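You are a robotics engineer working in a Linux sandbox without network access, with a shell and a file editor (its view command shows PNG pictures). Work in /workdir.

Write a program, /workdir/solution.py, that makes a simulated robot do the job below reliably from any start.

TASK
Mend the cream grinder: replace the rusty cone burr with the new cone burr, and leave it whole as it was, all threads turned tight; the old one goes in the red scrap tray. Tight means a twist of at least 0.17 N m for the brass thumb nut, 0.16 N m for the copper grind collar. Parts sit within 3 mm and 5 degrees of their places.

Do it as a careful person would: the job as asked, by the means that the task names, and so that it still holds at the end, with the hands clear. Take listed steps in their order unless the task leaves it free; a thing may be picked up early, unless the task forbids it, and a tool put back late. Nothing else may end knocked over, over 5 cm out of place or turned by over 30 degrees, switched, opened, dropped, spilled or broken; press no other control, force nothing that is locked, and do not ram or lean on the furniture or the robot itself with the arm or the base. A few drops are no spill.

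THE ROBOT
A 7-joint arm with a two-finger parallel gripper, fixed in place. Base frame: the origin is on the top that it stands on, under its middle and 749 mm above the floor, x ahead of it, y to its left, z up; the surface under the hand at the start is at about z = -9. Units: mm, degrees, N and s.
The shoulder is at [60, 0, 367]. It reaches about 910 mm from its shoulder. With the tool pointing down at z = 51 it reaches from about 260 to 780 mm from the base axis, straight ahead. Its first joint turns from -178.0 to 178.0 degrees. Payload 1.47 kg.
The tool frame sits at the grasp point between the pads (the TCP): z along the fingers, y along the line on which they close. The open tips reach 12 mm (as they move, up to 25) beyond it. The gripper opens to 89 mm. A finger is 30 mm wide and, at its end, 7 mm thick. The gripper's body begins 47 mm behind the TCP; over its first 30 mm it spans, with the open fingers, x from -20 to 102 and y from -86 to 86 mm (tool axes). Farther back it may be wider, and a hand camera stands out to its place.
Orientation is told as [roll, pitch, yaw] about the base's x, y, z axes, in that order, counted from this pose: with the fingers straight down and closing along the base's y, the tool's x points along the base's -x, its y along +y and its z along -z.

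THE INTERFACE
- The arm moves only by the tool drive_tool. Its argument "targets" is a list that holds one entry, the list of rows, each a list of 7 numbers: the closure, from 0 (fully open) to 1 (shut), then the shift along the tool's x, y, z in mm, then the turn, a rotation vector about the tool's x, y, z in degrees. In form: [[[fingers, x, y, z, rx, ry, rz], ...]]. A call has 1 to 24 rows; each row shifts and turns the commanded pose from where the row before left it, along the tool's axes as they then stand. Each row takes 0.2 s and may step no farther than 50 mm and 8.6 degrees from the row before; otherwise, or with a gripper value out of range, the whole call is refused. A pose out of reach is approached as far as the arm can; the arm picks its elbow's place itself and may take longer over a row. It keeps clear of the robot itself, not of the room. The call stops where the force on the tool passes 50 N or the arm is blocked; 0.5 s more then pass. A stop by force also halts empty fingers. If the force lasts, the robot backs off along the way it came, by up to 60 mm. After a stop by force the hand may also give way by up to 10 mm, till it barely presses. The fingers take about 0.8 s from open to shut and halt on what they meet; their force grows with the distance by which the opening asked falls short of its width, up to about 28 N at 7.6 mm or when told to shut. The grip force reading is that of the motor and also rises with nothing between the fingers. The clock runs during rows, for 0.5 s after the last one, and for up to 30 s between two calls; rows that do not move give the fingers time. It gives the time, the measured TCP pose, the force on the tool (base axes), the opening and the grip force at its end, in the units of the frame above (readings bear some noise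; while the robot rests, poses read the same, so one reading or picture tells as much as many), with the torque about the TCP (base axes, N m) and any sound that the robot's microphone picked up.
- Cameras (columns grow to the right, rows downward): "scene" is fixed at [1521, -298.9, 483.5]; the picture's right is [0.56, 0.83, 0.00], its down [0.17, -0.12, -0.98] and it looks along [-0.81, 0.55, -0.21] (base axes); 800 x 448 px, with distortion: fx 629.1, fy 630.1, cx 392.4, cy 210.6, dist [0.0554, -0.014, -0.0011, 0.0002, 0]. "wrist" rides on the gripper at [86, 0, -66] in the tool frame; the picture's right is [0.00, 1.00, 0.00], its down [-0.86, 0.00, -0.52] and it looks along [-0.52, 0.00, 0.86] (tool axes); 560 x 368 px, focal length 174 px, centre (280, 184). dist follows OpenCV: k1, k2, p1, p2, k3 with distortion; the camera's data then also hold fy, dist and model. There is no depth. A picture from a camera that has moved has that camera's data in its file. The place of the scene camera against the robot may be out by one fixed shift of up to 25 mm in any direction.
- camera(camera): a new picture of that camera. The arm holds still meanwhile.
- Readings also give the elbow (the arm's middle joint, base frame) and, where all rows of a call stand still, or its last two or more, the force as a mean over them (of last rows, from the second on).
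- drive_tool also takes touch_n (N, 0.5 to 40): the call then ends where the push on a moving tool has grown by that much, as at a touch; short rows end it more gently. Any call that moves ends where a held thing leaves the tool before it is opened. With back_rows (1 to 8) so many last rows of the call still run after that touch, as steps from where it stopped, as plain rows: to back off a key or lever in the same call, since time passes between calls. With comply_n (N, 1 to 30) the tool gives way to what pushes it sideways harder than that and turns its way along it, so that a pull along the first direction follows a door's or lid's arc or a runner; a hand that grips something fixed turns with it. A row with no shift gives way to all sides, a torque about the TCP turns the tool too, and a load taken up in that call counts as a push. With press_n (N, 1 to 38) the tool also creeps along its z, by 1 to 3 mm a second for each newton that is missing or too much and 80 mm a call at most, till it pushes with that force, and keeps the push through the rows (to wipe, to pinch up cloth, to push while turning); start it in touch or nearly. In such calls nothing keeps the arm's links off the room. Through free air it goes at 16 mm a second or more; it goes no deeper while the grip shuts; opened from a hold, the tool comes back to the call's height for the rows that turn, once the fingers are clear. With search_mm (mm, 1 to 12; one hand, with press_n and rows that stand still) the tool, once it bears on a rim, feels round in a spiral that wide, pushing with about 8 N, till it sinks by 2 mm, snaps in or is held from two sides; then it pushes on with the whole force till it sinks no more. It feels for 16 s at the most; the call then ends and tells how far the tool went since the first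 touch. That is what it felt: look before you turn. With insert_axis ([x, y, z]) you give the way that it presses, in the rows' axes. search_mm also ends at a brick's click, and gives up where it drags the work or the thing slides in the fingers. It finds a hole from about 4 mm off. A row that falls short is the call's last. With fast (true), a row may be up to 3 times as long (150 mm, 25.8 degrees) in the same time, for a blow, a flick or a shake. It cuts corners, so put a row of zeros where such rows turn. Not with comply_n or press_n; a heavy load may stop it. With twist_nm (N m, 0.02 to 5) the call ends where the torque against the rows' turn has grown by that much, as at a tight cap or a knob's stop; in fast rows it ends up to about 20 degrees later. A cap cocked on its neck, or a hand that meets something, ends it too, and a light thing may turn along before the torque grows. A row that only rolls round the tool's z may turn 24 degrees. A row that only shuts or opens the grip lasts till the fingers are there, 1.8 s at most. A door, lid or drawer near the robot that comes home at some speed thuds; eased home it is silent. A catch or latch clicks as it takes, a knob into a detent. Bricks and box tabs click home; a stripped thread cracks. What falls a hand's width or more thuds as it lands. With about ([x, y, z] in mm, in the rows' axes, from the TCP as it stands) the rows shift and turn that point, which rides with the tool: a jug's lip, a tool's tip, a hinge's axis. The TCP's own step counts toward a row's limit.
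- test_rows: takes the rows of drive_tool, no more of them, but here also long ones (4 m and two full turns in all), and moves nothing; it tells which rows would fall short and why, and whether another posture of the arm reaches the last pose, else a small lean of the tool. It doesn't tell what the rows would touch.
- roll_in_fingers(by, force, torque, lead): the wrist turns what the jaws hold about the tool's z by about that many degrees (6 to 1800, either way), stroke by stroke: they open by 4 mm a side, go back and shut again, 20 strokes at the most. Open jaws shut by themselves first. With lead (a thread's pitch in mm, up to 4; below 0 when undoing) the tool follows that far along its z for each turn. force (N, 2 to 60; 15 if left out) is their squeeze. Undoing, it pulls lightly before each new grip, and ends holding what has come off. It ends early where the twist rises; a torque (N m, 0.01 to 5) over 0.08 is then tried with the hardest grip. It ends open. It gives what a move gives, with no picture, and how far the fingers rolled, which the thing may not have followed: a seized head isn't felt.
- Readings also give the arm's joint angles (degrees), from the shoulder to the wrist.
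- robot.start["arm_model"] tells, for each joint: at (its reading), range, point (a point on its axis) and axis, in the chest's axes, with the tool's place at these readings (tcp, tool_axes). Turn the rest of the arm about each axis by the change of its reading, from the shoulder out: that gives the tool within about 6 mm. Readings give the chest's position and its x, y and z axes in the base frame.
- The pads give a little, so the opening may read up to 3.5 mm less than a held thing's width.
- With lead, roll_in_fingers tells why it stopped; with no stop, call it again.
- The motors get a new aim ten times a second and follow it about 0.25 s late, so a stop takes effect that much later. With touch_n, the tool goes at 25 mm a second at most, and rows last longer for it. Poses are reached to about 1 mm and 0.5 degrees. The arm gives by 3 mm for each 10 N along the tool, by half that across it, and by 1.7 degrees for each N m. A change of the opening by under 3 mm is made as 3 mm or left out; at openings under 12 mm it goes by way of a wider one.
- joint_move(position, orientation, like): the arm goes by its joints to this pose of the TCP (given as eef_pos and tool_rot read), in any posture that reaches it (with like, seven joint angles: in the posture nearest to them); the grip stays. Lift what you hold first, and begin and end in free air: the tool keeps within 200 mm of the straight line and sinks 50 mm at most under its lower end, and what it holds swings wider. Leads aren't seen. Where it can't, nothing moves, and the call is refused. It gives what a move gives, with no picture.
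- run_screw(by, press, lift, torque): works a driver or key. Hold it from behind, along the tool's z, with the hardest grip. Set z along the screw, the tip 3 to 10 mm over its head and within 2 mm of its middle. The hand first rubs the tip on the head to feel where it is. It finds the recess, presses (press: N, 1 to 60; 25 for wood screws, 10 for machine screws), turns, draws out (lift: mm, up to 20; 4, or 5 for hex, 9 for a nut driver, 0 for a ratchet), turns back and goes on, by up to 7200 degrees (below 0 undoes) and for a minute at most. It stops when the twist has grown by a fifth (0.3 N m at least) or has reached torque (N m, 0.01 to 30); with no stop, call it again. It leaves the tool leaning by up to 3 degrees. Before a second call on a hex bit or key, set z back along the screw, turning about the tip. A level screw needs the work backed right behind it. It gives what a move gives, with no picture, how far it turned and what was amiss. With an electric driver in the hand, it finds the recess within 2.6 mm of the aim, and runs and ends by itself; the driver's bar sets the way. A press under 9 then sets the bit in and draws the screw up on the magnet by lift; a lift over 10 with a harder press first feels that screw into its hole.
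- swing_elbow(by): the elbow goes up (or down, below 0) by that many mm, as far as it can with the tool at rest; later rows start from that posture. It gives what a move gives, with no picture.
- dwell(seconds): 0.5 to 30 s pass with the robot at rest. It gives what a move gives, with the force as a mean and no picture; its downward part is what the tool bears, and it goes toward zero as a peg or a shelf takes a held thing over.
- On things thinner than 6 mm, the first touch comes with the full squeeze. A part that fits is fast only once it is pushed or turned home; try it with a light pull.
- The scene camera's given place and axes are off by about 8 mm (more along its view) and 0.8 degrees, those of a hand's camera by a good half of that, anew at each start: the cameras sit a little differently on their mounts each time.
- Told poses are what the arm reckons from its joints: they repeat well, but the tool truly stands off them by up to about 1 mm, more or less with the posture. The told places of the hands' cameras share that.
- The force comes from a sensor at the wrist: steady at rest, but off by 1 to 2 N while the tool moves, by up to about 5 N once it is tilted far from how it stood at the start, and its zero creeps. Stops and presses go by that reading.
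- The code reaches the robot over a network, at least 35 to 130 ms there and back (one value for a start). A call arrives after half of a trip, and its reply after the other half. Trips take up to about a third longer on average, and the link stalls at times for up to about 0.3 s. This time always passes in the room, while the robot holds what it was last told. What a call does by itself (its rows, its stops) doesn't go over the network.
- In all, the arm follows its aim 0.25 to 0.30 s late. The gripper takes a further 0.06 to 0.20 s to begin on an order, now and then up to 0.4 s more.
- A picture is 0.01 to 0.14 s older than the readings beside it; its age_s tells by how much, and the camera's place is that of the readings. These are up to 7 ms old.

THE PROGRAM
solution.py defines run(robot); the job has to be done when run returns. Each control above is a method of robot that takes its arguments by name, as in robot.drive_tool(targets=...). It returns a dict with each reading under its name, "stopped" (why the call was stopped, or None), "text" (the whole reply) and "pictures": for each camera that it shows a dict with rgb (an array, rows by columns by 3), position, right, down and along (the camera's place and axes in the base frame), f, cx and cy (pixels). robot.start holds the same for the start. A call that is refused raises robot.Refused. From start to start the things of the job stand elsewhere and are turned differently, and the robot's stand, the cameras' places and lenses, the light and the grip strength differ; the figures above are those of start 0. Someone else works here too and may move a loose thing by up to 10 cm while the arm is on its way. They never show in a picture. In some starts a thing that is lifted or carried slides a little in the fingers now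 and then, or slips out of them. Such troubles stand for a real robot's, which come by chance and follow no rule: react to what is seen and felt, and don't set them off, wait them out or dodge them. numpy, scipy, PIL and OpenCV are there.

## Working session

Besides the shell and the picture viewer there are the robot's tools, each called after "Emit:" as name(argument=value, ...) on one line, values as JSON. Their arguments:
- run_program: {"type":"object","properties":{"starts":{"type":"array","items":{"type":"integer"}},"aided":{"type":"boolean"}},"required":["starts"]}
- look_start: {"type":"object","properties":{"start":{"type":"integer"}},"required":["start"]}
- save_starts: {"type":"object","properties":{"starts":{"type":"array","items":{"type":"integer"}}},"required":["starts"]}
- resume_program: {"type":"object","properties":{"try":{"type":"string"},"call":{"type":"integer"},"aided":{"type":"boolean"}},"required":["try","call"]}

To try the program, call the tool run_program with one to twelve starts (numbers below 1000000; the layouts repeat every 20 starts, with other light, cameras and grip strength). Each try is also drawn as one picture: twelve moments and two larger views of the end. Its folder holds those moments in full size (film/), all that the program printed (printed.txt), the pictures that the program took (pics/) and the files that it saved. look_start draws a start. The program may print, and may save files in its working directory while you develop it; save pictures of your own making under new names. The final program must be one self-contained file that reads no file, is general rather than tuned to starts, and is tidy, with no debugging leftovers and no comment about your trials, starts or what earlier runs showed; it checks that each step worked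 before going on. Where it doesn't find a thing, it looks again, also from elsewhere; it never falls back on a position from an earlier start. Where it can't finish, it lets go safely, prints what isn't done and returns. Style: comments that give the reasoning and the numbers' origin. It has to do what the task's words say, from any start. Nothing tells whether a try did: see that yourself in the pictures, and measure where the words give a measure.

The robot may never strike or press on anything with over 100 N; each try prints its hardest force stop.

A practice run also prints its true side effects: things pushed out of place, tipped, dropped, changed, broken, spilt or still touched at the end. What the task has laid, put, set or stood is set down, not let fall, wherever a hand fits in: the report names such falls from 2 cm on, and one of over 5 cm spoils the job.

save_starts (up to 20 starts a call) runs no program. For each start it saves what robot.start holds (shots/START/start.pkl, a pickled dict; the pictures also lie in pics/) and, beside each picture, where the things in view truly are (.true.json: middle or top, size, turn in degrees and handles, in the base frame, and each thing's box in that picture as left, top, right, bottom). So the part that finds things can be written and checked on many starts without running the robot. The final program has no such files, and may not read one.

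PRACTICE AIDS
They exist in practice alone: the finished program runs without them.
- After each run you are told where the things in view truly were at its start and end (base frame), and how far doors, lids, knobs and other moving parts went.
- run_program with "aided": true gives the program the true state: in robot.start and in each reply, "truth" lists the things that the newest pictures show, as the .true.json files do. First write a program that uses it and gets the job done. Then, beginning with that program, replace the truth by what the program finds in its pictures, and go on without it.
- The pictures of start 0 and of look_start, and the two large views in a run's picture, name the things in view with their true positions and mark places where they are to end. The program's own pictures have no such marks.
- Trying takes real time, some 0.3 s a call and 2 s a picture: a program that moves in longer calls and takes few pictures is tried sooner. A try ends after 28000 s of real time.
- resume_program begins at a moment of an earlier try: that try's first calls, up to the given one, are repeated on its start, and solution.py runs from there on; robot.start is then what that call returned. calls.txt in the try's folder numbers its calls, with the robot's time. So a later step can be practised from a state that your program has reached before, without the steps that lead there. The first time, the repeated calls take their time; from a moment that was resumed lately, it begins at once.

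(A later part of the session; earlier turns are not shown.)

```bash
cd /workdir/dev; cat src/40_look.py
```

```text
# ---------------------------------------------------------------- looking and getting about

# Least agreement of outline and picture that counts as seeing a thing. The real
# thing scores 0.45 to 0.9, chance edges seldom as much as 0.3.
GRINDER_SCORE, PART_SCORE = 0.33, 0.32


class Lookout:
    """Carries the hand camera about and keeps the picture of the bench up to date."""

    OVERHEAD = 395.0  # a height for the TCP that clears everything on the table

    def __init__(self, robot):
        self.robot, self.arm = robot, Arm(robot)
        self.mount = np.zeros(6)
        self.bench = None
        self.held, self.in_hand = None, None  # the part in the fingers and its pose in the tool's frame

    def look(self):
        return View(self.robot.camera(camera="wrist")["pictures"]["wrist"], self.mount, self.arm)

    def hull(self, opening):
        """Points on the hand and its load, with the fingers anywhere on their way to this opening."""
        if self.held:
            return np.vstack([hand_points(self.arm.opening), self.held.shape.surface(self.in_hand)])
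        return np.vstack([hand_points(each) for each in set(np.linspace(self.arm.opening, opening, 3).round())])

    def planner(self, without=None):
        return Planner(self.arm, self.bench.heights(without))

    def held_pose(self):
        return self.in_hand.carried_by(self.arm.p, self.arm.axes)

    def check_hold(self):
        """If the fingers have lost their part, note where, and say so."""
        part = self.held
        if part and ("left the tool" in self.arm.stopped or self.arm.opening < part.width - part.squash - 7):
            self.bench.lose(part, self.arm.p)
            self.held = None
            raise Trouble(f"the {part.name} slipped out of the fingers")

    def follow(self, way):
        """Go along a planned way; slowly with a part, so that it is not flung if it slips."""
        self.arm.through(way, pace=20 if self.held else ROW_SHIFT, rest=1)
        self.check_hold()
        arrived = self.arm.is_at(*way[-1]) and not self.arm.stopped
        self.arm.settle()
        if not arrived:
            raise Trouble("the arm was stopped on its way")

    def right_elbow(self, goal, goal_axes):
        """Bring the arm into its plain posture for a pose, high up on that side of the robot.

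        Moves by rows let the elbow wander off sideways, most of all on long ways and as the hand leans over.
        """
        arm, planner, toward = self.arm, self.planner(), azimuth(goal)
        p = at_height(SHOULDER + 400 * compass(toward), self.OVERHEAD)
        way = planner.route(p, hand(toward - np.clip(arm.wound, -110, 110)), self.hull(arm.opening))
        if way:
            arm.through(way)
            if arm.p[2] > self.OVERHEAD - 20:
                with suppress(Trouble):  # the present posture may still do
                    arm.swing_to(p, goal_axes if planner.reaches(p, goal_axes) else hand(toward))

    def travel(self, poses, opening=FULL_OPENING, margin=8.0):
        """Go to the first of these poses that has a clear way; empty fingers go to `opening`. False if none has."""
        arm, planner, hull = self.arm, self.planner(), self.hull(opening)
        berth = 22 if self.held else 14  # a carried part may slide down the fingers
        may_swing = not (self.held and self.held.pieces)  # a pile would not stay upright

        def way_to(p, axes):
            way = planner.route(p, axes, hull, berth)
            return way if way and arm.can_follow(way) else None

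        for p, axes in poses:
            if not planner.allows(p, axes, hull, margin):
                continue
            awkward = (abs(arm.q[2]) > 55 or abs(azimuth(p) - azimuth(arm.p)) > 50
                       or angle_between(axes[:, 2], arm.axes[:, 2]) > 40)
            way = None if may_swing and awkward and not self.held else way_to(p, axes)
            if may_swing and not way:
                self.right_elbow(p, axes)
                may_swing, way = False, way_to(p, axes)
            if way:
                if not self.held:
                    arm.set_opening(opening)
                self.follow(way)
                return True
        return False

    def look_at(self, point, distance, side):
        """A view of a point from about `distance` beyond the TCP, with the camera on that side of it."""
        choices = [(further + 1.5 * abs(lean) + 0.7 * abs(aside), further, aside, lean)
                   for further in (0, 30, 60, 100, 150) for aside in (0, -20, 20, -45, 45)
                   for lean in (0, 12, 24, 36, -12, -24) if abs(side + aside) <= 140]
        heights, poses = self.bench.known_heights(), []
        for _, further, aside, lean in sorted(choices):
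            axes = hand(azimuth(point) + side + aside, outward_lean(point, lean))
            p = point - axes @ [15, 0, distance + further]
            sight_line = np.linspace(point, p + axes @ CAMERA, 20)[5:]
            if (sight_line[:, 2] > heights.lookup(heights.top, sight_line)).all():
                poses.append((p, axes))
        return self.look() if self.travel(poses, margin=15) else None

    def look_round(self, point, distance):
        """Views of a point from three sides."""
        sides = np.array([-115, 0, 115]) * (1 if self.arm.wound > 0 else -1)
        return [view for view in (self.look_at(point, distance, side) for side in sides) if view]

    def spot_lid(self, views):
        """The likeliest place of the grinder's lid in uncalibrated views, as (score, pose)."""
        grey = table_colour(views)
        spots = lattice(np.arange(-700, 820, 4), np.arange(-760, 760, 4), [LID.seat - 5])
        spots = spots[abs(level_distance(spots, SHOULDER) - 480) < 260]
        found = [(0.0, None)]
        for view in views:
            tan = view.sees(spots + 16 * UP) & (LID.colour.fits(view.colours(spots + 16 * UP), grey) > 0)
            found += search_part(LID, [view], grey, spots[tan])[:1]
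        return max(found, key=lambda result: result[0])

    def turn_overhead(self, point):
        """Three views from high over a point, which between them show the whole table."""
        side = -120 if self.arm.q[6] > 0 else 120
        self.arm.swing_to(at_height(point, self.OVERHEAD), hand(azimuth(point) + side))
        views = [self.look()]
        for _ in range(2):
            self.arm.roll(side, rest=1)
            views.append(self.look())
        return views

    def find_grinder(self):
        """Get above the grinder. The rough pose of its lid, and the views from there."""
        score, lid = self.spot_lid([View(self.robot.start["pictures"]["wrist"], arm=self.arm)])
        vantages = [SHOULDER + 420 * compass(toward) for toward in (azimuth(self.arm.p), 20, -50, 90)]
        for _ in range(8):
            if score < 0.36 and not vantages:
                break
            above = lid.foot if score >= 0.36 else vantages.pop(0)
            views = self.turn_overhead(above)
            score, lid = self.spot_lid(views)
            if score > 0.55 and level_distance(lid.foot, above) < 50:
                return calibrate(LID.shape, lid, 6.0, views)[1], views
        raise Trouble("the grinder is nowhere to be seen")

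    def survey(self):
        """Find the grinder, calibrate the hand camera on its lid, and map the table."""
        arm = self.arm
        lid, views = self.find_grinder()
        # The camera tells heights only roughly, so the shut fingers feel for the lid's knob.
        knob = lid.at(LID.shape.height + tip_reach(0))
        arm.set_opening(0)
        arm.through([(at_height(knob, self.OVERHEAD), arm.aim_axes), (knob + 22 * UP, arm.aim_axes)], rest=5)
        if arm.move(knob - 25 * UP, pace=2, touch_n=2.5):
            raise Trouble("the grinder's lid is not where it was seen")
        lid = Pose.upright(at_height(lid.foot, arm.p[2] - tip_reach(0) - LID.shape.height))
        arm.move(arm.aim + 25 * UP)
        arm.set_opening(FULL_OPENING)
        way_round = -np.sign(arm.wound)
        for side, offset in ((120, (0, 0, 60)), (40, (30, 35, 65)), (-40, (70, -20, 65)), (-120, (0, 0, 60))):
            axes = hand(azimuth(lid.foot) + side * way_round)
            arm.move(lid.foot - axes @ offset, axes, rest=4)
            views.append(self.look())
        mount, lid = calibrate(LID.shape, lid, 0.05, views)
        if min(LID.shape.agreement(lid, [view])[0] for view in views) < 0.4:
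            raise Trouble("the grinder moved while it was being measured")
        self.mount, self.bench = mount, Bench(views, lid.foot - LID.seat * UP)
        self.find_panels()

    def find_panels(self):
        """Look from high over each side of the grinder for the tray, the card and the leaflet."""
        bench = self.bench
        for toward in (0, 180, 90, -90):
            if len(bench.panels) < len(PANELS):
                bench.take_in(self.look_round(bench.axis + 220 * compass(bench.yaw + toward), 300))
        if "tray" not in bench.panels:
            raise Trouble("the scrap tray is nowhere to be seen")

    def fit_upright(self, shape, pose, views, radius):
        """The best upright pose within `radius` of the given one, and its score."""
        step = max(1.0, radius / 45)
        steps = np.arange(-radius, radius + 0.1, step)
        shifts = lattice(steps, steps, [0])
        pose = Pose.upright(pose.foot + shifts[shape.agreement(pose, views, shifts, 0.4 + 0.3 * step).argmax()])
        pose = shape.refine(pose, views, [2 * EX, 2 * EY, 0.1 * UP], reaches=(1.5, 1.25))
        return pose, shape.agreement(pose, views)[0]

    def sight_grinder(self, view, slack=0.0):
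        """Measure the grinder's axis afresh, if it is off by more than `slack`. False if it is not as expected."""
        bench = self.bench
        if self.held:
            view.mask(self.held.shape.surface(self.held_pose()))
        pose, score = self.fit_upright(*bench.stack(), [view], 5)
        if score < GRINDER_SCORE:
            return False
        # Single sightings scatter by half a millimetre, so small changes are averaged.
        change = at_height(pose.foot, bench.z) - bench.axis
        if np.linalg.norm(change) > slack:
            bench.axis = bench.axis + change * (0.6 if np.linalg.norm(change) < 1.2 else 1)
            bench.refine_yaw(view)
        return True

    def follow_grinder(self):
        """Look for the grinder about its last place, since someone may have moved it."""
        bench = self.bench
        shape, pose = bench.stack()
        for radius in (135, 12):
            views = self.look_round(pose.at(shape.height), 110)
            pose, score = self.fit_upright(shape, pose, views, radius)
        if score < GRINDER_SCORE:
            raise Trouble("the grinder is not as it was left")
        bench.axis = at_height(pose.foot, bench.z)
        bench.yaw = bench.grinder_yaw(views)

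    def resting_places(self, part, views, near, radius):
        """Scored poses of the part, on whatever it may rest on about a point, best first."""
        bench, found = self.bench, []
        for view in views:
            view.drop_long_edges(part.shape.height + 25, near)
            for height in (2, 12):  # the corners of the grinder's black base pass for a dark part on its side
                view.drop_border(bench.base_corners(height))
            if "leaflet" in bench.panels:
                view.mask(bench.leaflet_points())
            for other, pose in bench.loose.items():
                view.mask(other.shape.surface(pose))
        if bench.may_be_fitted(part) and level_distance(near, bench.axis) < radius + 10:
            steps, top = np.arange(-12, 13, 2), max(bench.stack_top() - bench.z, part.seat + 9)
            spots = bench.axis + lattice(steps, steps, np.arange(part.seat, top + 3, 3))
            found += search_part(part, views, bench.grey, spots, (0, 20), [bench.stack()])
        resting, leaning = bench.supports(near, radius)
        riding = (resting + np.reshape(part.perches, (-1, 1, 1)) * UP).reshape(-1, 3)
        for low, high in ((PLATE_TOP - 1, NECK_TOP + 1), (-1, 90)):  # on the grinder, then round it
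            for spots, tilts, weight in ((resting, (0, *part.lying), 1), (riding, (0,), 1), (leaning, (30, 60), 0.88)):
                spots = spots[(spots[:, 2] > bench.z + low) & (spots[:, 2] < bench.z + high)]
                results = search_part(part, views, bench.grey, promising(part, views, spots, near), tilts)
                found += [(weight * score, pose) for score, pose in results]
            for view in views:
                view.mask(bench.body_points())
        return sorted(found, key=lambda result: -result[0])

    def examine(self, part, near):
        """Look closely from three sides and note the part's pose. False if it is not there."""
        views = self.look_round(near, 55 + part.shape.radius)
        self.bench.lose(part, self.bench.lost.get(part, near))
        found = self.resting_places(part, views, near, 24) if len(views) > 1 else []
        if found and found[0][0] > PART_SCORE:
            self.bench.note(part, found[0][1])
        return part not in self.bench.lost

    def find(self, part):
        """Search for a lost part, first about where it last was and then all over the table."""
        bench, near, tried = self.bench, self.bench.lost[part], []
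        if level_distance(near, bench.axis) < 30:
            with suppress(Trouble):  # the mishap may have shifted the grinder, or the part may hide it
                self.follow_grinder()
            if self.examine(part, at_height(bench.axis, max(bench.stack_top(), bench.z + part.seat))):
                return
        places = at_height(near, bench.z) + 220 * lattice(range(-5, 6), range(-5, 6), [0])
        places = places[(bench.lookup(bench.table_top, *places.T[:2]) > 0.5)
                        & (abs(level_distance(places, SHOULDER) - 500) < 350)]
        places = sorted(places, key=lambda place: level_distance(place, near))
        for place in places[:1] if part.pieces else places:  # a pile does not get far in one piece
            over_plate = PLATE_TOP * (level_distance(place, bench.axis) < 70)
            views = self.look_round(place + over_plate * UP, 185 - over_plate / 2)
            for score, pose in self.resting_places(part, views, place, 150)[:6] if len(views) > 1 else []:
                middle = pose.at(part.shape.height / 2)
                if score > 0.75 * PART_SCORE and all(np.linalg.norm(middle - other) > 20 for other in tried):
                    tried.append(middle)
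                    if self.examine(part, middle):
                        return
        raise Trouble(f"the {part.name} is nowhere to be seen")
```

```bash
cd /workdir/dev; cat src/50_handle.py
```

```text
# ---------------------------------------------------------------- picking up and setting down

class Handler(Lookout):
    """Takes parts from above, sets them down, and stands up those that lie."""

    def lower(self, goal, careful, force=3.0):
        """Go straight down to `goal`, the last `careful` mm slowly. False if something is met first.

        Friction leaves the arm a little beside its aim, and by much the same amount all the
        way down, so the miss at the end of the first stretch is made good in the second.
        """
        arm = self.arm
        free = arm.aim[2] < goal[2] + careful + 1 or arm.move(goal + careful * UP, pace=5, touch_n=force + 1)
        free = free and arm.move(goal + at_height(arm.aim - arm.p, 0), pace=1.6, touch_n=force)
        if "out of reach" in arm.stopped or "blocked" in arm.stopped:  # neither is a touch at the fingers
            arm.move(arm.aim + 40 * UP, pace=10)
            raise OutOfReach("the arm does not get that far down")
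        return free

    def shut_on(self, part, pose, width=None):
        """Grip a part that stands at `pose`, and make sure that it is what the fingers met."""
        arm, width = self.arm, width or part.width
        in_hand = pose.seen_from(arm.p, arm.axes)
        arm.fingers(width - part.squash if part.squash else 0)
        if abs(arm.opening + part.squash - width) > 4:
            self.let_go(min(width + 25, FULL_OPENING))
            raise Trouble(f"the fingers missed the {part.name}")
        # The pads centre the part between them and line it up with their faces.
        self.held, self.in_hand = part, Pose(in_hand.foot * [1, 0, 1], unit(in_hand.axis * [1, 0, 1]))

    def let_go(self, opening, rise=45.0):
        self.held = None
        self.arm.fingers(opening)
        self.arm.move(self.arm.aim + rise * UP, pace=20, rest=1)
        self.arm.settle()

    def lift_clear(self):
        """Draw the held part straight up until it is clear of what stood under and in it."""
        arm, part = self.arm, self.held
        self.bench.forget(part)
        planner, pose = self.planner(), self.held_pose()
        depth = -planner.headroom(planner.roomy, np.vstack([part.shape.surface(pose), pose.foot]))
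        arm.move(arm.aim + (np.clip(depth, 0, 45) + 25) * UP, pace=10)
        self.check_hold()
        arm.settle()

    def sides(self, part):
        """Headings of the hand to try for a part, counted from straight outward."""
        if not part.slant:
            return sorted(range(-135, 136, 15), key=abs)
        # A slanted hand works across the arm, where the wrist is well bent; loaded, it cannot change sides.
        return [side for side in (80, -80, 100, -100, 60, -60, 120, -120) if not self.held or side * self.arm.wound < 0]

    def grips(self, part, pose, sides):
        """Those grips on an upright part, with the hand turned to these sides, for which there is room."""
        planner, hull = self.planner(without=part), hand_points(part.gape)
        if level_distance(pose.foot, self.bench.axis) < 3:  # the map is too coarse for fingers inside the grinder
            hull = hull[hull[:, 2] < -40]
        grips = [part.grip(pose, azimuth(pose.foot) + side) for side in sides]
        return [(p, axes) for p, axes in grips if planner.allows(p + UP, axes, hull)]  # heights are 1 mm in doubt

    def hover(self, part, pose, top, sides):
        """Go above a part with the fingers ready for it. False if it cannot be taken from above."""
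        hull, grips = hand_points(part.gape), self.grips(part, pose, sides)
        return self.travel([(at_height(p, top + gap - (hull @ axes[2]).min()), axes)
                            for gap in (12, 75) for p, axes in grips], part.gape, margin=4)

    def tab_bearing(self, view, pose):
        """The direction of the ring burr's red tabs, or None if neither shows."""
        angles = np.arange(0, 360, 0.5)
        outward = compass(angles) @ rot(swing(UP, pose.axis)).T
        points = pose.at(TAB_TOP) + np.array([23, 24, 25])[:, None, None] * outward
        red = (RED.fits(view.colours(points), self.bench.grey) * view.sees(points)).mean(0)
        red *= outward @ unit(at_height(view.eye - pose.foot, 0)) > -0.2  # the ring hides its far side
        # A tab spans about 14 degrees; anything red that is wider is in the background.
        merit = 2 * ndimage.uniform_filter1d(red, 28, mode="wrap") - 2 * ndimage.uniform_filter1d(red, 56, mode="wrap")
        if merit.max() < 0.3:
            return None
        offsets = wrap(angles - angles[merit.argmax()])
        return angles[merit.argmax()] + np.average(offsets, weights=red * (abs(offsets) < 14))

    def take_loose(self, part):
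        """Take an upright part from above and on its axis. False if it is not there."""
        bench, tabs = self.bench, None
        for _ in range(6):
            pose = bench.loose[part]
            sides = self.sides(part) if tabs is None else wrap(tabs - azimuth(pose.foot), 180) + np.array([0, 30, -30])
            if not self.hover(part, pose, pose.foot[2] + part.shape.height, sides):
                self.shift(part)
                return False
            view = self.look()
            seen, score = self.fit_upright(part.shape, pose, [view], 14)
            if score < PART_SCORE:
                break
            bench.loose[part] = seen = Pose.upright(at_height(seen.foot, pose.foot[2]))
            if part is RING:  # its tabs have to stay clear of the pads and in the camera's view
                tabs = self.tab_bearing(view, seen)
                if tabs is None or abs(wrap(tabs - self.arm.heading, 180)) > 35:
                    tabs = self.arm.heading + 90 if tabs is None else tabs
                    continue
            if level_distance(seen.foot, pose.foot) < 5:
                self.grip(part, seen)
                return True
        bench.lose(part, pose.foot)
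        return False

    def grip(self, part, pose):
        """From right above an upright part, go down and grip it."""
        if not self.lower(part.grip(pose, self.arm.heading)[0], 5, force=5):
            self.let_go(min(part.width + 30, FULL_OPENING))
            raise Trouble(f"the fingers met something on the way to the {part.name}")
        self.shut_on(part, pose)

    def placings(self, part, in_hand, spot, tilt=0.0, leeway=20.0):
        """Tool poses that set a held part on a spot at about this tilt, best first, as (p, axes)."""
        surface, found = part.shape.surface(in_hand), []
        for nod in range(-60, 61, 5):
            miss = abs(angle_between(hand(0) @ rot(EY * nod) @ in_hand.axis, UP) - tilt)
            for side in self.sides(part) if miss <= leeway + 1 else ():
                axes = hand(azimuth(spot) + side) @ rot(EY * nod)
                p = at_height(spot - axes @ in_hand.at(part.shape.height / 2), spot[2] - (surface @ axes[2]).min())
                found.append((abs(nod) + 1.3 * miss + 0.05 * abs(side), p, axes))
        return [placing[1:] for placing in sorted(found, key=lambda placing: placing[0])]

    def set_down(self, p, axes):
        """Lower the held part until it stands, about where the TCP is at `p`, and let go."""
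        arm, part = self.arm, self.held
        if not self.travel([(p + rise * UP, axes) for rise in (28, 45)], margin=0):
            raise OutOfReach(f"there is no clear way to set the {part.name} down")
        in_the_air = self.lower(p - 12 * UP, 17)
        self.check_hold()
        if in_the_air:
            raise Trouble(f"there is nothing to bear the {part.name}")
        pose = self.in_hand.carried_by(at_height(arm.p, p[2]), arm.axes)
        self.bench.loose[part] = pose if pose.tilt > 3 else Pose.upright(pose.foot)
        self.let_go(min(max(arm.opening, part.width) + 34, FULL_OPENING), 35)

    def peer_under(self, poses):
        """Go near one of these tool poses, to where the camera sees past the held part to what is under it."""
        vantages = []
        for p, axes in poses:
            # From a slanted hand the camera looks straight down on the load, which hides much more.
            offsets = ([(50, 130, 0), (50, -130, 0), (65, 170, 60), (65, -170, 60)] if self.held.slant
                       else [(self.held.shape.radius + 25, 0, 0), (25, 0, 0)])
            ahead = unit(at_height(axes[:, 0], 0))
            easier = min(axes[:, 1], -axes[:, 1], key=lambda side: abs(level_distance(p + 130 * side, SHOULDER) - 450))
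            vantages += [(p - back * ahead + aside * easier + rise * UP, axes) for back, aside, rise in offsets]
        return self.look() if self.travel(vantages) else None

    def park(self):
        """Stand the held part on bare table near the grinder."""
        part, bench, planner = self.held, self.bench, self.planner()
        for spot in bench.free_spots(part.shape.radius + 42, 115, bench.axis):
            placings = self.placings(part, self.in_hand, spot, 0, 2) or self.placings(part, self.in_hand, spot, 0, 180)
            placing = next((each for each in placings[:19] if planner.allows(*each, hand_points(part.gape))), None)
            view = placing and self.peer_under([(placing[0] + 40 * UP, placing[1])])
            if not view:
                continue
            view.mask(part.shape.surface(self.held_pose()))
            patch = spot + (part.shape.radius + 10) * lattice(*[np.linspace(-1, 1, 13)] * 2, [0])
            # Something may have been put there since the table was mapped.
            if TABLE_GREY.fits(view.colours(patch[view.sees(patch)]), bench.grey).mean() > 0.8:
                bench.spent.append(spot)
                self.set_down(*placing)
                del bench.spent[-1]
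                return
        raise OutOfReach(f"there is no room to put the {part.name}")

    def grasps(self, part, pose):
        """Ways to pinch a part across its axis however it lies, best first, as (p, axes, width)."""
        level, found = unit(np.cross(UP, pose.axis + 1e-3 * EX)), []
        for around in range(0, 360, 15):
            across = rot(pose.axis * around) @ level
            if abs(across[2]) > 0.4:
                continue
            along_axis = np.column_stack([np.cross(pose.axis, across), across, -pose.axis])
            for cost, slant, in_hand, width in part.holds:
                axes = along_axis @ rot(-EY * slant)
                leaning = angle_between(axes[:, 2], -UP)
                if leaning < 61 and abs(wrap(bearing(axes[:, 0]) - azimuth(pose.foot))) < 150:
                    # What the hand cannot make good by leaning when it puts the part down is left as tilt.
                    cost += leaning + 60 * abs(across[2]) + 1.2 * max(abs(slant) - 50, 0)
                    found.append((cost, pose.foot - axes @ in_hand.foot, axes, width))
        return [grasp[1:] for grasp in sorted(found, key=lambda grasp: grasp[0])]

    def shifts(self, part, pose, planner, spots, laid=False):
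        """Pairs of a grasp and a placing that stand the part on one of the spots, or lay it there."""
        tilt, leeway = (min(part.lying[0], 100), 15) if laid else (0, part.steady)
        for p, axes, width in self.grasps(part, pose):
            in_hand = pose.seen_from(p, axes)
            if abs(angle_between(in_hand.axis, -UP) - tilt) > leeway + 60:
                continue
            hull = np.vstack([hand_points(width + 18), hand_points(width + 8)])
            if planner.allows(p - 1.5 * UP, axes, hull) and planner.reaches(p + 70 * UP, axes):
                placings = (placing for spot in spots for placing in self.placings(part, in_hand, spot, tilt, leeway)
                            if planner.allows(*placing, hull, 2.5))
                for placing in islice(placings, 0, 12 if laid else 1, 2):
                    # It is only worth laying a part down so that it can be stood up from there.
                    if not laid or next(self.shifts(part, in_hand.carried_by(*placing), planner, spots), None):
                        yield p, axes, width, placing
                        break

    def plan_shift(self, part):
        pose, planner = self.bench.loose[part], self.planner(without=part)
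        spots = [spot for elbow_room in (190, 150, 115)
                 for spot in self.bench.free_spots(part.shape.radius + 45, elbow_room, pose.foot, part)[:1]]
        for laid in () if part.pieces else (False, True):
            yield from islice(self.shifts(part, pose, planner, spots, laid), 10)

    def shift(self, part):
        """Bring a part out onto open table, standing it up as far as one grip allows."""
        pose = self.bench.loose[part]
        for p, axes, width, placing in self.plan_shift(part):
            rises = 2 * part.shape.radius + np.array([5, 25, 70])
            if not self.travel([(p + rise * UP, axes) for rise in rises], width + 18, margin=0):
                continue
            if not self.lower(p, 6) and self.arm.p[2] > p[2] + 3:
                self.let_go(width + 25)
                raise Trouble(f"the fingers met something on the way to the {part.name}")
            self.shut_on(part, pose, width)
            self.lift_clear()
            self.set_down(*placing)
            self.examine(part, self.bench.loose[part].at(part.shape.height / 2))
            return
        raise OutOfReach(f"the {part.name} cannot be reached")

    def is_handy(self, part):
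        """Whether a loose part stands upright and by itself where the hand can take it."""
        pose = self.bench.loose[part]
        return (pose.tilt < 7 and pose.foot[2] < self.bench.z + 30 and 250 < level_distance(pose.foot, SHOULDER) < 660
                and bool(self.grips(part, pose, self.sides(part))))

    def make_handy(self, part):
        """Find a part if it is lost, and bring it to where and how it can be taken from above."""
        for _ in range(6):
            if part in self.bench.lost:
                self.find(part)
            if part not in self.bench.loose or self.is_handy(part):
                return
            self.shift(part)
        raise Trouble(f"the {part.name} will not stand up")
```

```bash
cd /workdir/dev; cat src/60_job.py
```

```text
# ---------------------------------------------------------------- the repair

WIND = 140.0  # how far the hand rolls to either side in a screwing stroke


class Mender(Handler):
    """Takes the grinder apart, swaps the burr and puts it together again."""

    def __init__(self, robot):
        super().__init__(robot)
        self.slots = 0.0  # the direction of the neck's two slots, against the grinder's yaw
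        self.idle_twist = 0.0  # what the torque sensor reads with the fingers open

    def sides_for(self, part, turning):
        """How the hand may be turned at the grinder: wound up for a thread, along the slots for the ring."""
        if part is RING:
            return [wrap(self.bench.yaw + self.slots - azimuth(self.bench.axis), 180)]
        return [turning * WIND] if part.pitch else self.sides(part)

    def over_grinder(self, part):
        """Go above the topmost part, wherever the grinder now is."""
        bench = self.bench
        for _ in range(3):
            if not self.hover(part, bench.seat(part), bench.stack_top(), self.sides_for(part, -1)):
                raise OutOfReach("the grinder cannot be reached")
            view = self.look()
            if self.sight_grinder(view):
                return view
            self.follow_grinder()
        raise Trouble("the grinder is not as it was left")

    def regrip(self, part, wound, rise):
        """Let go of a threaded part that stands `rise` over its seat, roll the hand back and grip again."""
        arm, pose = self.arm, Pose.upright(self.bench.seat(part).at(rise))
        goal, axes = part.grip(pose, azimuth(pose.foot) - wound)
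        self.held, self.bench.fitted[part] = None, rise
        arm.fingers(part.width + 12)
        arm.roll(wound - arm.wound, sink=arm.aim[2] - goal[2])
        if level_distance(goal, arm.aim) > 0.9 or angle_between(arm.aim_axes[:, 2], -UP) > 0.7:
            arm.move(goal, axes)
        self.idle_twist = arm.twist
        self.shut_on(part, pose)

    def comes_away(self):
        """A light pull, which tells a part that is loose from one that its thread holds."""
        free = self.arm.move(self.arm.aim + 6 * UP, pace=1, touch_n=4)
        self.check_hold()
        return free

    def unscrew(self, part):
        arm, rise = self.arm, self.bench.fitted[part]
        for _ in range(14):
            wound = arm.wound
            arm.roll(-WIND - wound, part.pitch)
            rise = min(rise + part.pitch * (wound - arm.wound) / 360, part.thread)
            if self.comes_away():
                return
            self.regrip(part, WIND, rise)
        self.let_go(part.gape)
        raise Trouble(f"the {part.name} does not come off")

    def take_fitted(self, part):
        bench = self.bench
        view = self.over_grinder(part)
        tabs = self.tab_bearing(view, bench.seat(part)) if part is RING else None
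        if tabs is not None:
            self.slots = wrap(tabs - bench.yaw, 180)
        self.grip(part, Pose.upright(bench.seat(part).at(bench.fitted[part])))
        if part.pitch:
            self.unscrew(part)
        return True

    def take(self, part):
        """End with the part in the fingers, held from above and clear of everything."""
        for _ in range(5):
            if self.held is part:
                return
            self.make_handy(part)
            if self.take_fitted(part) if part in self.bench.fitted else self.take_loose(part):
                self.lift_clear()
        raise Trouble(f"the {part.name} cannot be got hold of")

    def take_off(self, part):
        if part in self.bench.lost:
            self.make_handy(part)
        if part not in self.bench.loose or level_distance(self.bench.loose[part].foot, self.bench.axis) < 110:
            self.take(part)
            self.park()

    def in_tray(self, part):
        origin, yaw = self.bench.panels["tray"]
        if part not in self.bench.loose:
            return False
        middle = (self.bench.loose[part].at(part.shape.height / 2) - origin) @ rot(UP * yaw)
        return bool((abs(middle[:2]) < np.array(TRAY_SIZE) / 2 - 10).all())

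    def sight_tray(self):
        """See where the tray is now, first from short of its last place and then from further off."""
        bench = self.bench
        origin = bench.panels["tray"][0]
        view = self.look_at(origin - 70 * compass(azimuth(origin)), 170, 0)
        if not (view and bench.find_panel("tray", [view])):
            del bench.panels["tray"]
            bench.views = []
            bench.take_in(self.look_round(origin, 300))
            self.find_panels()

    def scrap(self, part):
        """Stand the old burr in the middle of the tray."""
        bench = self.bench
        if part in bench.lost:
            self.find(part)
        if self.in_tray(part):
            return
        self.take(part)
        self.sight_tray()
        planner, hull = self.planner(), hand_points(part.width + 34)
        middle = bench.panels["tray"][0] + TRAY_FLOOR * UP
        for p, axes in self.placings(part, self.in_hand, middle, leeway=part.steady):
            if planner.allows(p, axes, hull) and planner.allows(p + 45 * UP, axes, hull):
                self.set_down(p, axes)
                self.examine(part, bench.loose[part].at(part.shape.height / 2))
                if not self.in_tray(part):
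                    raise Trouble(f"the {part.name} is not in the tray")
                return
        raise OutOfReach("the scrap tray cannot be reached")

    def check_scrap(self, part):
        """See that the old burr is still in the tray, and put it back if it is not."""
        self.sight_tray()
        if part in self.bench.loose:
            self.examine(part, self.bench.loose[part].at(part.shape.height / 2))
        self.scrap(part)

    def sight_held(self, view):
        """How far the upright part has slid down in the fingers, as the picture shows it."""
        arm, part, pose = self.arm, self.held, self.held_pose()
        if part.squash:
            view = view.squashed(pose.foot, arm.axes[:, 1], (arm.opening + 1) / part.width)
        play = np.linspace(-1.5, 1.5, 7) if part.pieces else [0]  # of a pile only the loose lid shows
        shifts = lattice(play, play, np.arange(-22, 12, 0.25))
        scores = part.shape.agreement(pose, [view], shifts, blur=0.7)
        self.last_held = scores.max(), shifts[scores.argmax()]
        return -shifts[scores.argmax(), 2] if scores.max() > 0.7 * PART_SCORE else 0.0

    def allow_for_slide(self, slide):
        if abs(slide) > 1.4:  # less than that is within the camera's error
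            self.in_hand = Pose(self.in_hand.at(-slide), self.in_hand.axis)

    def offer(self, part):
        """Bring the held part over its seat. The TCP's place when the part is home."""
        arm, bench = self.arm, self.bench
        for _ in range(3):
            above = at_height(bench.axis, bench.stack_top() + 25)
            view = self.peer_under([(above - axes @ self.in_hand.foot, axes)
                                    for _, axes in self.grips(part, bench.seat(part), self.sides_for(part, 1))])
            if not view:
                self.park()  # with empty fingers the arm can change its posture
                raise OutOfReach("the grinder cannot be reached")
            self.allow_for_slide(self.sight_held(view))
            tabs = self.tab_bearing(view, self.held_pose()) if part is RING else None
            if not self.sight_grinder(view, 3 if part.slant else 0):  # a view from far aside is less exact
                self.follow_grinder()
                continue
            turn = 0 if tabs is None else wrap(bench.yaw + self.slots - tabs, 180)
            axes = part.grip(bench.seat(part), arm.heading + turn)[1]
            home = bench.seat(part).foot - axes @ self.in_hand.foot
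            clear = home[2] + bench.stack_top() + 20 - bench.seat(part).foot[2]
            arm.move(at_height(home, max(arm.aim[2], clear)), axes, pace=20)
            self.check_hold()
            return home
        raise Trouble("the grinder is not as it was left")

    def coax(self, part, attempt):
        """Help a part that has stopped short: by a light push, and after that by feeling round."""
        arm, still, down = self.arm, [np.zeros(6)] * 3, (-self.arm.aim_axes[2]).tolist()
        if attempt:
            arm.drive(still, press_n=7, search_mm=3, insert_axis=down)
        elif part is RING:  # rocking lets its tabs find the slots
            arm.drive(still + [np.r_[np.zeros(5), turn] for turn in [1.0] * 4 + [-1.0] * 8 + [1.0] * 4], press_n=4)
        else:
            arm.drive(still, press_n=5, insert_axis=down)
        self.lower(arm.aim - 45 * UP, 45)
        self.check_hold()

    def insert(self, part):
        """Lower the held part onto its seat, or onto the start of its thread."""
        bench = self.bench
        home = self.offer(part)
        rest = bench.seat(part).foot[2] + part.thread
        self.lower(home - 9 * UP, bench.stack_top() - bench.seat(part).foot[2] + 14)
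        if abs(self.held_pose().foot[2] - rest) < 1.4:
            return
        self.check_hold()
        for attempt in range(3):
            self.allow_for_slide(self.sight_held(self.look()))
            if self.held_pose().foot[2] - rest < 2.2:  # whatever it can catch on is at least 3 mm higher
                return
            if attempt < 2:
                self.coax(part, attempt)
        # It may sit askew in the fingers by now, so it is stood down to be taken afresh.
        self.lift_clear()
        self.park()
        raise Trouble(f"the {part.name} does not go into its place")

    def run_down(self, part):
        """Turn a part down its thread until the twist begins to rise."""
        arm, turned, caught = self.arm, 0.0, False
        for _ in range(14):
            if not caught:
                arm.move(arm.aim - 1.2 * UP)  # about 3 N, so that the thread takes
            wound = arm.wound
            arm.roll(WIND - wound, part.pitch, pace=12, twist_nm=0.08)
            turned += arm.wound - wound
            rise = max(part.thread - part.pitch * turned / 360, 0)
            if "torque" in arm.stopped:
                return rise
            caught = caught or not self.comes_away()
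            if not caught:
                turned, rise = 0.0, part.thread
                self.lower(arm.aim - 12 * UP, 12)
            self.regrip(part, -WIND, rise)
        return None

    def tighten(self, part):
        """Turn by small steps, reading the twist at rest, to well over what is asked.

        A stop by twist is no use here: the hand springs back after it and would undo the thread.
        """
        arm, best = self.arm, 0.0
        for _ in range(3):
            self.regrip(part, -30, 0)
            for _ in range(24):
                arm.roll(3, part.pitch, rest=1)
                twist = arm.twist - self.idle_twist
                # A weak grip slides round before the full twist, and then its best has to do.
                if twist > 1.6 * part.tight or best > 1.2 * part.tight and twist > best - 0.015 and twist <= best:
                    return True
                best = max(best, twist)
        return False

    def sits_right(self, part, views):
        """Whether the pictures show the part level and down on its seat."""
        bench = self.bench
        bench.forget(part)
        seat, below = bench.seat(part), [bench.stack()]
        shifts = np.arange(-2, 12, 0.7)[:, None] * UP
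        pose = Pose.upright(seat.foot + shifts[part.shape.agreement(seat, views, shifts, 0.7, below).argmax()])
        pose = part.shape.refine(pose, views, [0.5 * EX, 0.5 * EY, 2 * UP], [EX, EY], below)
        score = part.shape.agreement(pose, views, around=below)[0]
        bench.fitted[part] = 0.0
        self.last_seat = (score, pose.foot - seat.foot, pose.tilt)
        return score > PART_SCORE and np.linalg.norm(pose.foot - seat.foot) < 2.5 and pose.tilt < 4

    def fit(self, part):
        arm, bench = self.arm, self.bench
        self.make_handy(part)
        if part in bench.fitted and not part.pitch:  # it has been found in its place
            return
        self.take(part)
        self.insert(part)
        bench.fitted[part] = part.thread
        left = self.run_down(part) if part.pitch else 0
        # A thread that binds with half of it still to go is crossed, and must not be forced.
        fast = not part.pitch or left is not None and left < part.thread / 2 and self.tighten(part)
        self.let_go(part.gape, bench.stack_top() + 40 - arm.p[2])
        if not fast:
            raise Trouble(f"the {part.name} does not screw down")
        view, top = self.look(), at_height(bench.axis, bench.stack_top())
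        self.sight_grinder(view)
        if not (self.sits_right(part, [view]) or self.sits_right(part, self.look_round(top, 50))):
            bench.axis = at_height(top, bench.z)  # a part that sits askew is no guide to the axis
            bench.lose(part, top)
            raise Trouble(f"the {part.name} does not sit right")

    def persist(self, step, *part):
        """Do a step, and when it goes wrong, go at it again from how things then are."""
        for tries_left in reversed(range(4)):
            try:
                return step(*part)
            except Trouble as trouble:
                if not tries_left:
                    raise
                print(f"Trying again: {trouble}.")
                if part and part[0] in self.bench.loose and not self.held:
                    self.bench.lose(part[0], self.bench.loose[part[0]].foot)

    def fetch(self, part):
        """Find the spare and stand it in easy reach."""
        if self.held:
            self.park()
        if part not in self.bench.lost and part not in self.bench.loose:
            self.bench.lose(part, self.bench.panels.get("card", [self.bench.axis])[0])
        self.make_handy(part)

    def withdraw(self):
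        """Put down whatever is in the fingers, and lift the hand clear."""
        arm = self.arm
        if self.held:
            try:
                self.park()
            except Trouble:
                if self.held:  # whatever is under it will have to do
                    self.lower(at_height(arm.aim, self.bench.z), 40)
                    self.let_go(FULL_OPENING)
        if self.bench:
            self.travel([(at_height(self.bench.axis, self.OVERHEAD), hand(azimuth(self.bench.axis)))])

    def piecemeal(self, steps):
        """The steps that are left, with the pile's pieces found from the top down and handled one by one."""
        bench = self.bench
        near = bench.loose[PILE].foot if PILE in bench.loose else bench.lost.get(PILE, bench.axis)
        bench.forget(PILE)
        bench.lost.update(dict.fromkeys(PILE.pieces, near))
        spelt_out = [("find the {}", self.fetch, piece) for piece in reversed(PILE.pieces)]
        for words, step, part in steps:
            pieces = part.pieces[::-1] if step == self.take_off else part.pieces
            spelt_out += [(words, step, piece) for piece in pieces or [part]]
        return spelt_out

    def mend(self):
        """Work through the repair as far as it goes. What is left undone, in words."""
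        steps = [("find the grinder and the scrap tray", self.survey),
                 ("find the {}", self.fetch, NEW),  # before anything is taken apart
                 *[("take off the {}", self.take_off, part) for part in reversed(COVERING)],
                 ("put the {} in the scrap tray", self.scrap, RUSTY),
                 *[("fit the {}", self.fit, part) for part in (NEW, *COVERING)],
                 ("see that the {} is still in the tray", self.check_scrap, RUSTY)]
        while steps:
            try:
                self.persist(*steps[0][1:])
                del steps[0]
            except Trouble as trouble:
                if steps[0][-1] is not PILE or self.held:
                    print(f"Giving up: {trouble}.")
                    break
                print(f"Going on piece by piece: {trouble}.")
                steps = self.piecemeal(steps)
        undone = [words.format(*(each.name for each in part)) for words, _, *part in steps]
        try:
            self.persist(self.withdraw)
        except Trouble:
            undone.append("lift the hand clear")
        return undone


def run(robot):
    undone = Mender(robot).mend()
    print(f"Not done: {'; '.join(undone)}." if undone else "The grinder is mended.")
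```

Emit:
run_program(starts=[14,18,0,5,8,17], aided=true)

```text
start 14: the program ran to its end; ended at 412 s after 164 calls; force stops 0; side effects: none; picture: runs/039_start14/film.png
truly, at the start (base frame, mm): cream grinder middle [481.0, 149.0, 83.0], turned -103.0 degrees; new cone burr middle [400.0, -175.0, 4.0], turned -4.0 degrees; dosing hopper middle [500.0, 144.0, 182.0], turned -103.0 degrees; bellows middle [500.0, 144.0, 218.0], turned -103.0 degrees; bellows lid middle [500.0, 144.0, 246.0], turned -103.0 degrees; copper grind collar middle [500.0, 144.0, 152.0], turned -103.0 degrees; red scrap tray top [709.0, 229.0, -4.0], turned -124.0 degrees
truly, at the end (base frame, mm): cream grinder middle [481.0, 149.0, 83.0], turned -103.0 degrees; new cone burr middle [226.0, 344.0, 7.0], turned -60.0 degrees; bellows lid middle [286.0, 237.0, 78.0], turned -76.0 degrees; copper grind collar middle [500.0, 144.0, 152.0], turned -103.0 degrees; spare part card middle [387.0, -100.0, 4.0], turned -159.0 degrees; red scrap tray middle [709.0, 229.0, 4.0], turned -124.0 degrees
Trying again: the new cone burr slipped out of the fingers.
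Trying again: the fingers missed the new cone burr.
Trying again: the grinder cannot be reached.
Trying again: the grinder cannot be reached.
Trying again: the grinder cannot be reached.
Giving up: the grinder cannot be reached.
Not done: take off the copper grind collar; take off the ring burr; take off the brass thumb nut; put the rusty cone burr in the scrap tray; fit the new cone burr; fit the brass thumb nut; fit the ring burr; fit the copper grind collar; fit the hopper with its bellows and lid; see that the rusty cone burr is still in the tray.

start 18: the program ran to its end; ended at 779 s after 391 calls; force stops 0; side effects: none; picture: runs/039_start18/film.png
truly, at the start (base frame, mm): cream grinder middle [433.0, -281.0, 87.0], turned -44.0 degrees; new cone burr middle [685.0, -333.0, 23.0], turned -142.0 degrees; dosing hopper middle [446.0, -267.0, 187.0], turned -44.0 degrees; bellows middle [446.0, -267.0, 222.0], turned -44.0 degrees; bellows lid middle [446.0, -267.0, 251.0], turned -44.0 degrees; copper grind collar middle [446.0, -267.0, 156.0], turned -44.0 degrees; red scrap tray top [433.0, 20.0, 0.0], turned -26.0 degrees
truly, at the end (base frame, mm): cream grinder middle [433.0, -282.0, 87.0], turned -44.0 degrees; dosing hopper middle [447.0, -268.0, 187.0], turned -61.0 degrees; bellows middle [447.0, -268.0, 222.0], turned -61.0 degrees; bellows lid middle [447.0, -268.0, 251.0], turned -61.0 degrees; copper grind collar middle [446.0, -268.0, 156.0], turned 3.0 degrees; rusty cone burr middle [436.0, 19.0, 15.0], turned -11.0 degrees; red scrap tray top [433.0, 20.0, 0.0], turned -26.0 degrees
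The grinder is mended.

start 0: the program ran to its end; ended at 199 s after 101 calls; force stops 0; side effects: none; picture: runs/039_start0/film.png
truly, at the start (base frame, mm): cream grinder middle [425.0, 297.0, 82.0], turned 13.0 degrees; new cone burr middle [512.0, 445.0, 3.0], turned -77.0 degrees; dosing hopper middle [421.0, 316.0, 182.0], turned 13.0 degrees; bellows middle [421.0, 316.0, 217.0], turned 13.0 degrees; bellows lid middle [421.0, 316.0, 246.0], turned 13.0 degrees; copper grind collar middle [421.0, 316.0, 151.0], turned 13.0 degrees; red scrap tray top [133.0, 395.0, -5.0], turned 29.0 degrees; red scrap tray middle [133.0, 395.0, 4.0], turned 29.0 degrees; blue napkin middle [-30.0, 613.0, 8.0], its own corners [[-95.0, 509.0, -8.0], [-1.0, 509.0, -8.0], [-33.0, 716.0, -8.0], [-98.0, 586.0, 16.0]], 25% lying open
truly, at the end (base frame, mm): cream grinder middle [425.0, 297.0, 82.0], turned 13.0 degrees; new cone burr middle [651.0, 186.0, 6.0], turned -125.0 degrees; dosing hopper middle [591.0, 311.0, 14.0], turned -17.0 degrees; bellows middle [591.0, 311.0, 49.0], turned -17.0 degrees; bellows lid middle [591.0, 311.0, 78.0], turned -17.0 degrees; brass thumb nut middle [421.0, 316.0, 170.0], turned 13.0 degrees; copper grind collar middle [421.0, 316.0, 151.0], turned 13.0 degrees; spare part card middle [603.0, 429.0, 3.0], turned 7.0 degrees; grinder leaflet middle [649.0, 648.0, 124.0], turned 6.0 degrees
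Trying again: the grinder cannot be reached.
Trying again: the grinder cannot be reached.
Trying again: the grinder cannot be reached.
Giving up: the grinder cannot be reached.
Not done: take off the copper grind collar; take off the ring burr; take off the brass thumb nut; put the rusty cone burr in the scrap tray; fit the new cone burr; fit the brass thumb nut; fit the ring burr; fit the copper grind collar; fit the hopper with its bellows and lid; see that the rusty cone burr is still in the tray.

start 5: the program ran to its end; ended at 780 s after 380 calls; force stops 0; side effects: none; picture: runs/039_start5/film.png
truly, at the start (base frame, mm): cream grinder middle [382.0, 213.0, 85.0], turned -103.0 degrees; new cone burr middle [249.0, 64.0, 21.0], turned 178.0 degrees; dosing hopper middle [400.0, 209.0, 185.0], turned -103.0 degrees; bellows middle [400.0, 209.0, 220.0], turned -103.0 degrees; bellows lid middle [400.0, 209.0, 249.0], turned -103.0 degrees; copper grind collar middle [400.0, 209.0, 154.0], turned -103.0 degrees; red scrap tray top [650.0, 99.0, -2.0], turned 154.0 degrees; grinder leaflet middle [184.0, -215.0, 127.0], turned -174.0 degrees
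truly, at the end (base frame, mm): cream grinder middle [382.0, 213.0, 85.0], turned -102.0 degrees; dosing hopper middle [400.0, 209.0, 185.0], turned -103.0 degrees; bellows middle [400.0, 209.0, 220.0], turned -103.0 degrees; bellows lid middle [400.0, 209.0, 249.0], turned -103.0 degrees; copper grind collar middle [400.0, 209.0, 154.0], turned -75.0 degrees; rusty cone burr middle [651.0, 99.0, 13.0], turned -124.0 degrees; red scrap tray top [650.0, 100.0, -2.0], turned 154.0 degrees
truly, parts that move: brown cake box lid turns from 90 (shut) to 0 (open) degrees: 0 at the start, 0 to 0 on the way, 0 at the end; brown cake box back wall turns from 90 (shut) to 0 (open) degrees: -0 at the start, -0 to -0 on the way, -0 at the end; brown cake box right back ear turns from 90 (shut) to 0 (open) degrees: 0 at the start, 0 to 0 on the way, 0 at the end; brown cake box right lid wing turns from 90 (shut) to 0 (open) degrees: 0 at the start, 0 to 0 on the way, 0 at the end
The grinder is mended.

start 8: the program ran to its end; ended at 802 s after 386 calls; force stops 0; side effects: none; picture: runs/039_start8/film.png
truly, at the start (base frame, mm): cream grinder middle [584.0, -44.0, 90.0], turned -45.0 degrees; new cone burr middle [806.0, -161.0, 19.0], turned -106.0 degrees; dosing hopper middle [597.0, -31.0, 190.0], turned -45.0 degrees; bellows middle [597.0, -31.0, 225.0], turned -45.0 degrees; bellows lid middle [597.0, -31.0, 254.0], turned -45.0 degrees; copper grind collar middle [597.0, -31.0, 159.0], turned -45.0 degrees; red scrap tray top [433.0, 145.0, 3.0], turned -35.0 degrees
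truly, at the end (base frame, mm): cream grinder middle [584.0, -44.0, 90.0], turned -45.0 degrees; dosing hopper middle [597.0, -30.0, 190.0], turned -66.0 degrees; bellows middle [597.0, -30.0, 225.0], turned -66.0 degrees; bellows lid middle [597.0, -30.0, 254.0], turned -66.0 degrees; copper grind collar middle [597.0, -31.0, 159.0], turned 28.0 degrees; rusty cone burr middle [434.0, 146.0, 18.0], turned -21.0 degrees; red scrap tray top [433.0, 145.0, 3.0], turned -35.0 degrees; spare part card middle [769.0, -103.0, 11.0], turned -42.0 degrees
The grinder is mended.

start 17: the program ran to its end; ended at 820 s after 414 calls; force stops 0; side effects: none; picture: runs/039_start17/film.png
truly, at the start (base frame, mm): cream grinder middle [508.0, -201.0, 84.0], turned -102.0 degrees; new cone burr middle [692.0, -400.0, 20.0], turned -71.0 degrees; dosing hopper middle [527.0, -205.0, 183.0], turned -102.0 degrees; bellows middle [527.0, -205.0, 219.0], turned -102.0 degrees; bellows lid middle [527.0, -205.0, 247.0], turned -102.0 degrees; copper grind collar middle [527.0, -205.0, 153.0], turned -102.0 degrees; red scrap tray top [483.0, 38.0, -3.0], turned -76.0 degrees
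truly, at the end (base frame, mm): cream grinder middle [508.0, -201.0, 84.0], turned -102.0 degrees; dosing hopper middle [528.0, -206.0, 183.0], turned -122.0 degrees; bellows middle [528.0, -206.0, 219.0], turned -122.0 degrees; bellows lid middle [528.0, -206.0, 247.0], turned -122.0 degrees; copper grind collar middle [527.0, -205.0, 153.0], turned -55.0 degrees; rusty cone burr middle [484.0, 39.0, 12.0], turned -71.0 degrees; red scrap tray top [483.0, 38.0, -3.0], turned -76.0 degrees
Trying again: the new cone burr slipped out of the fingers.
The grinder is mended.
```

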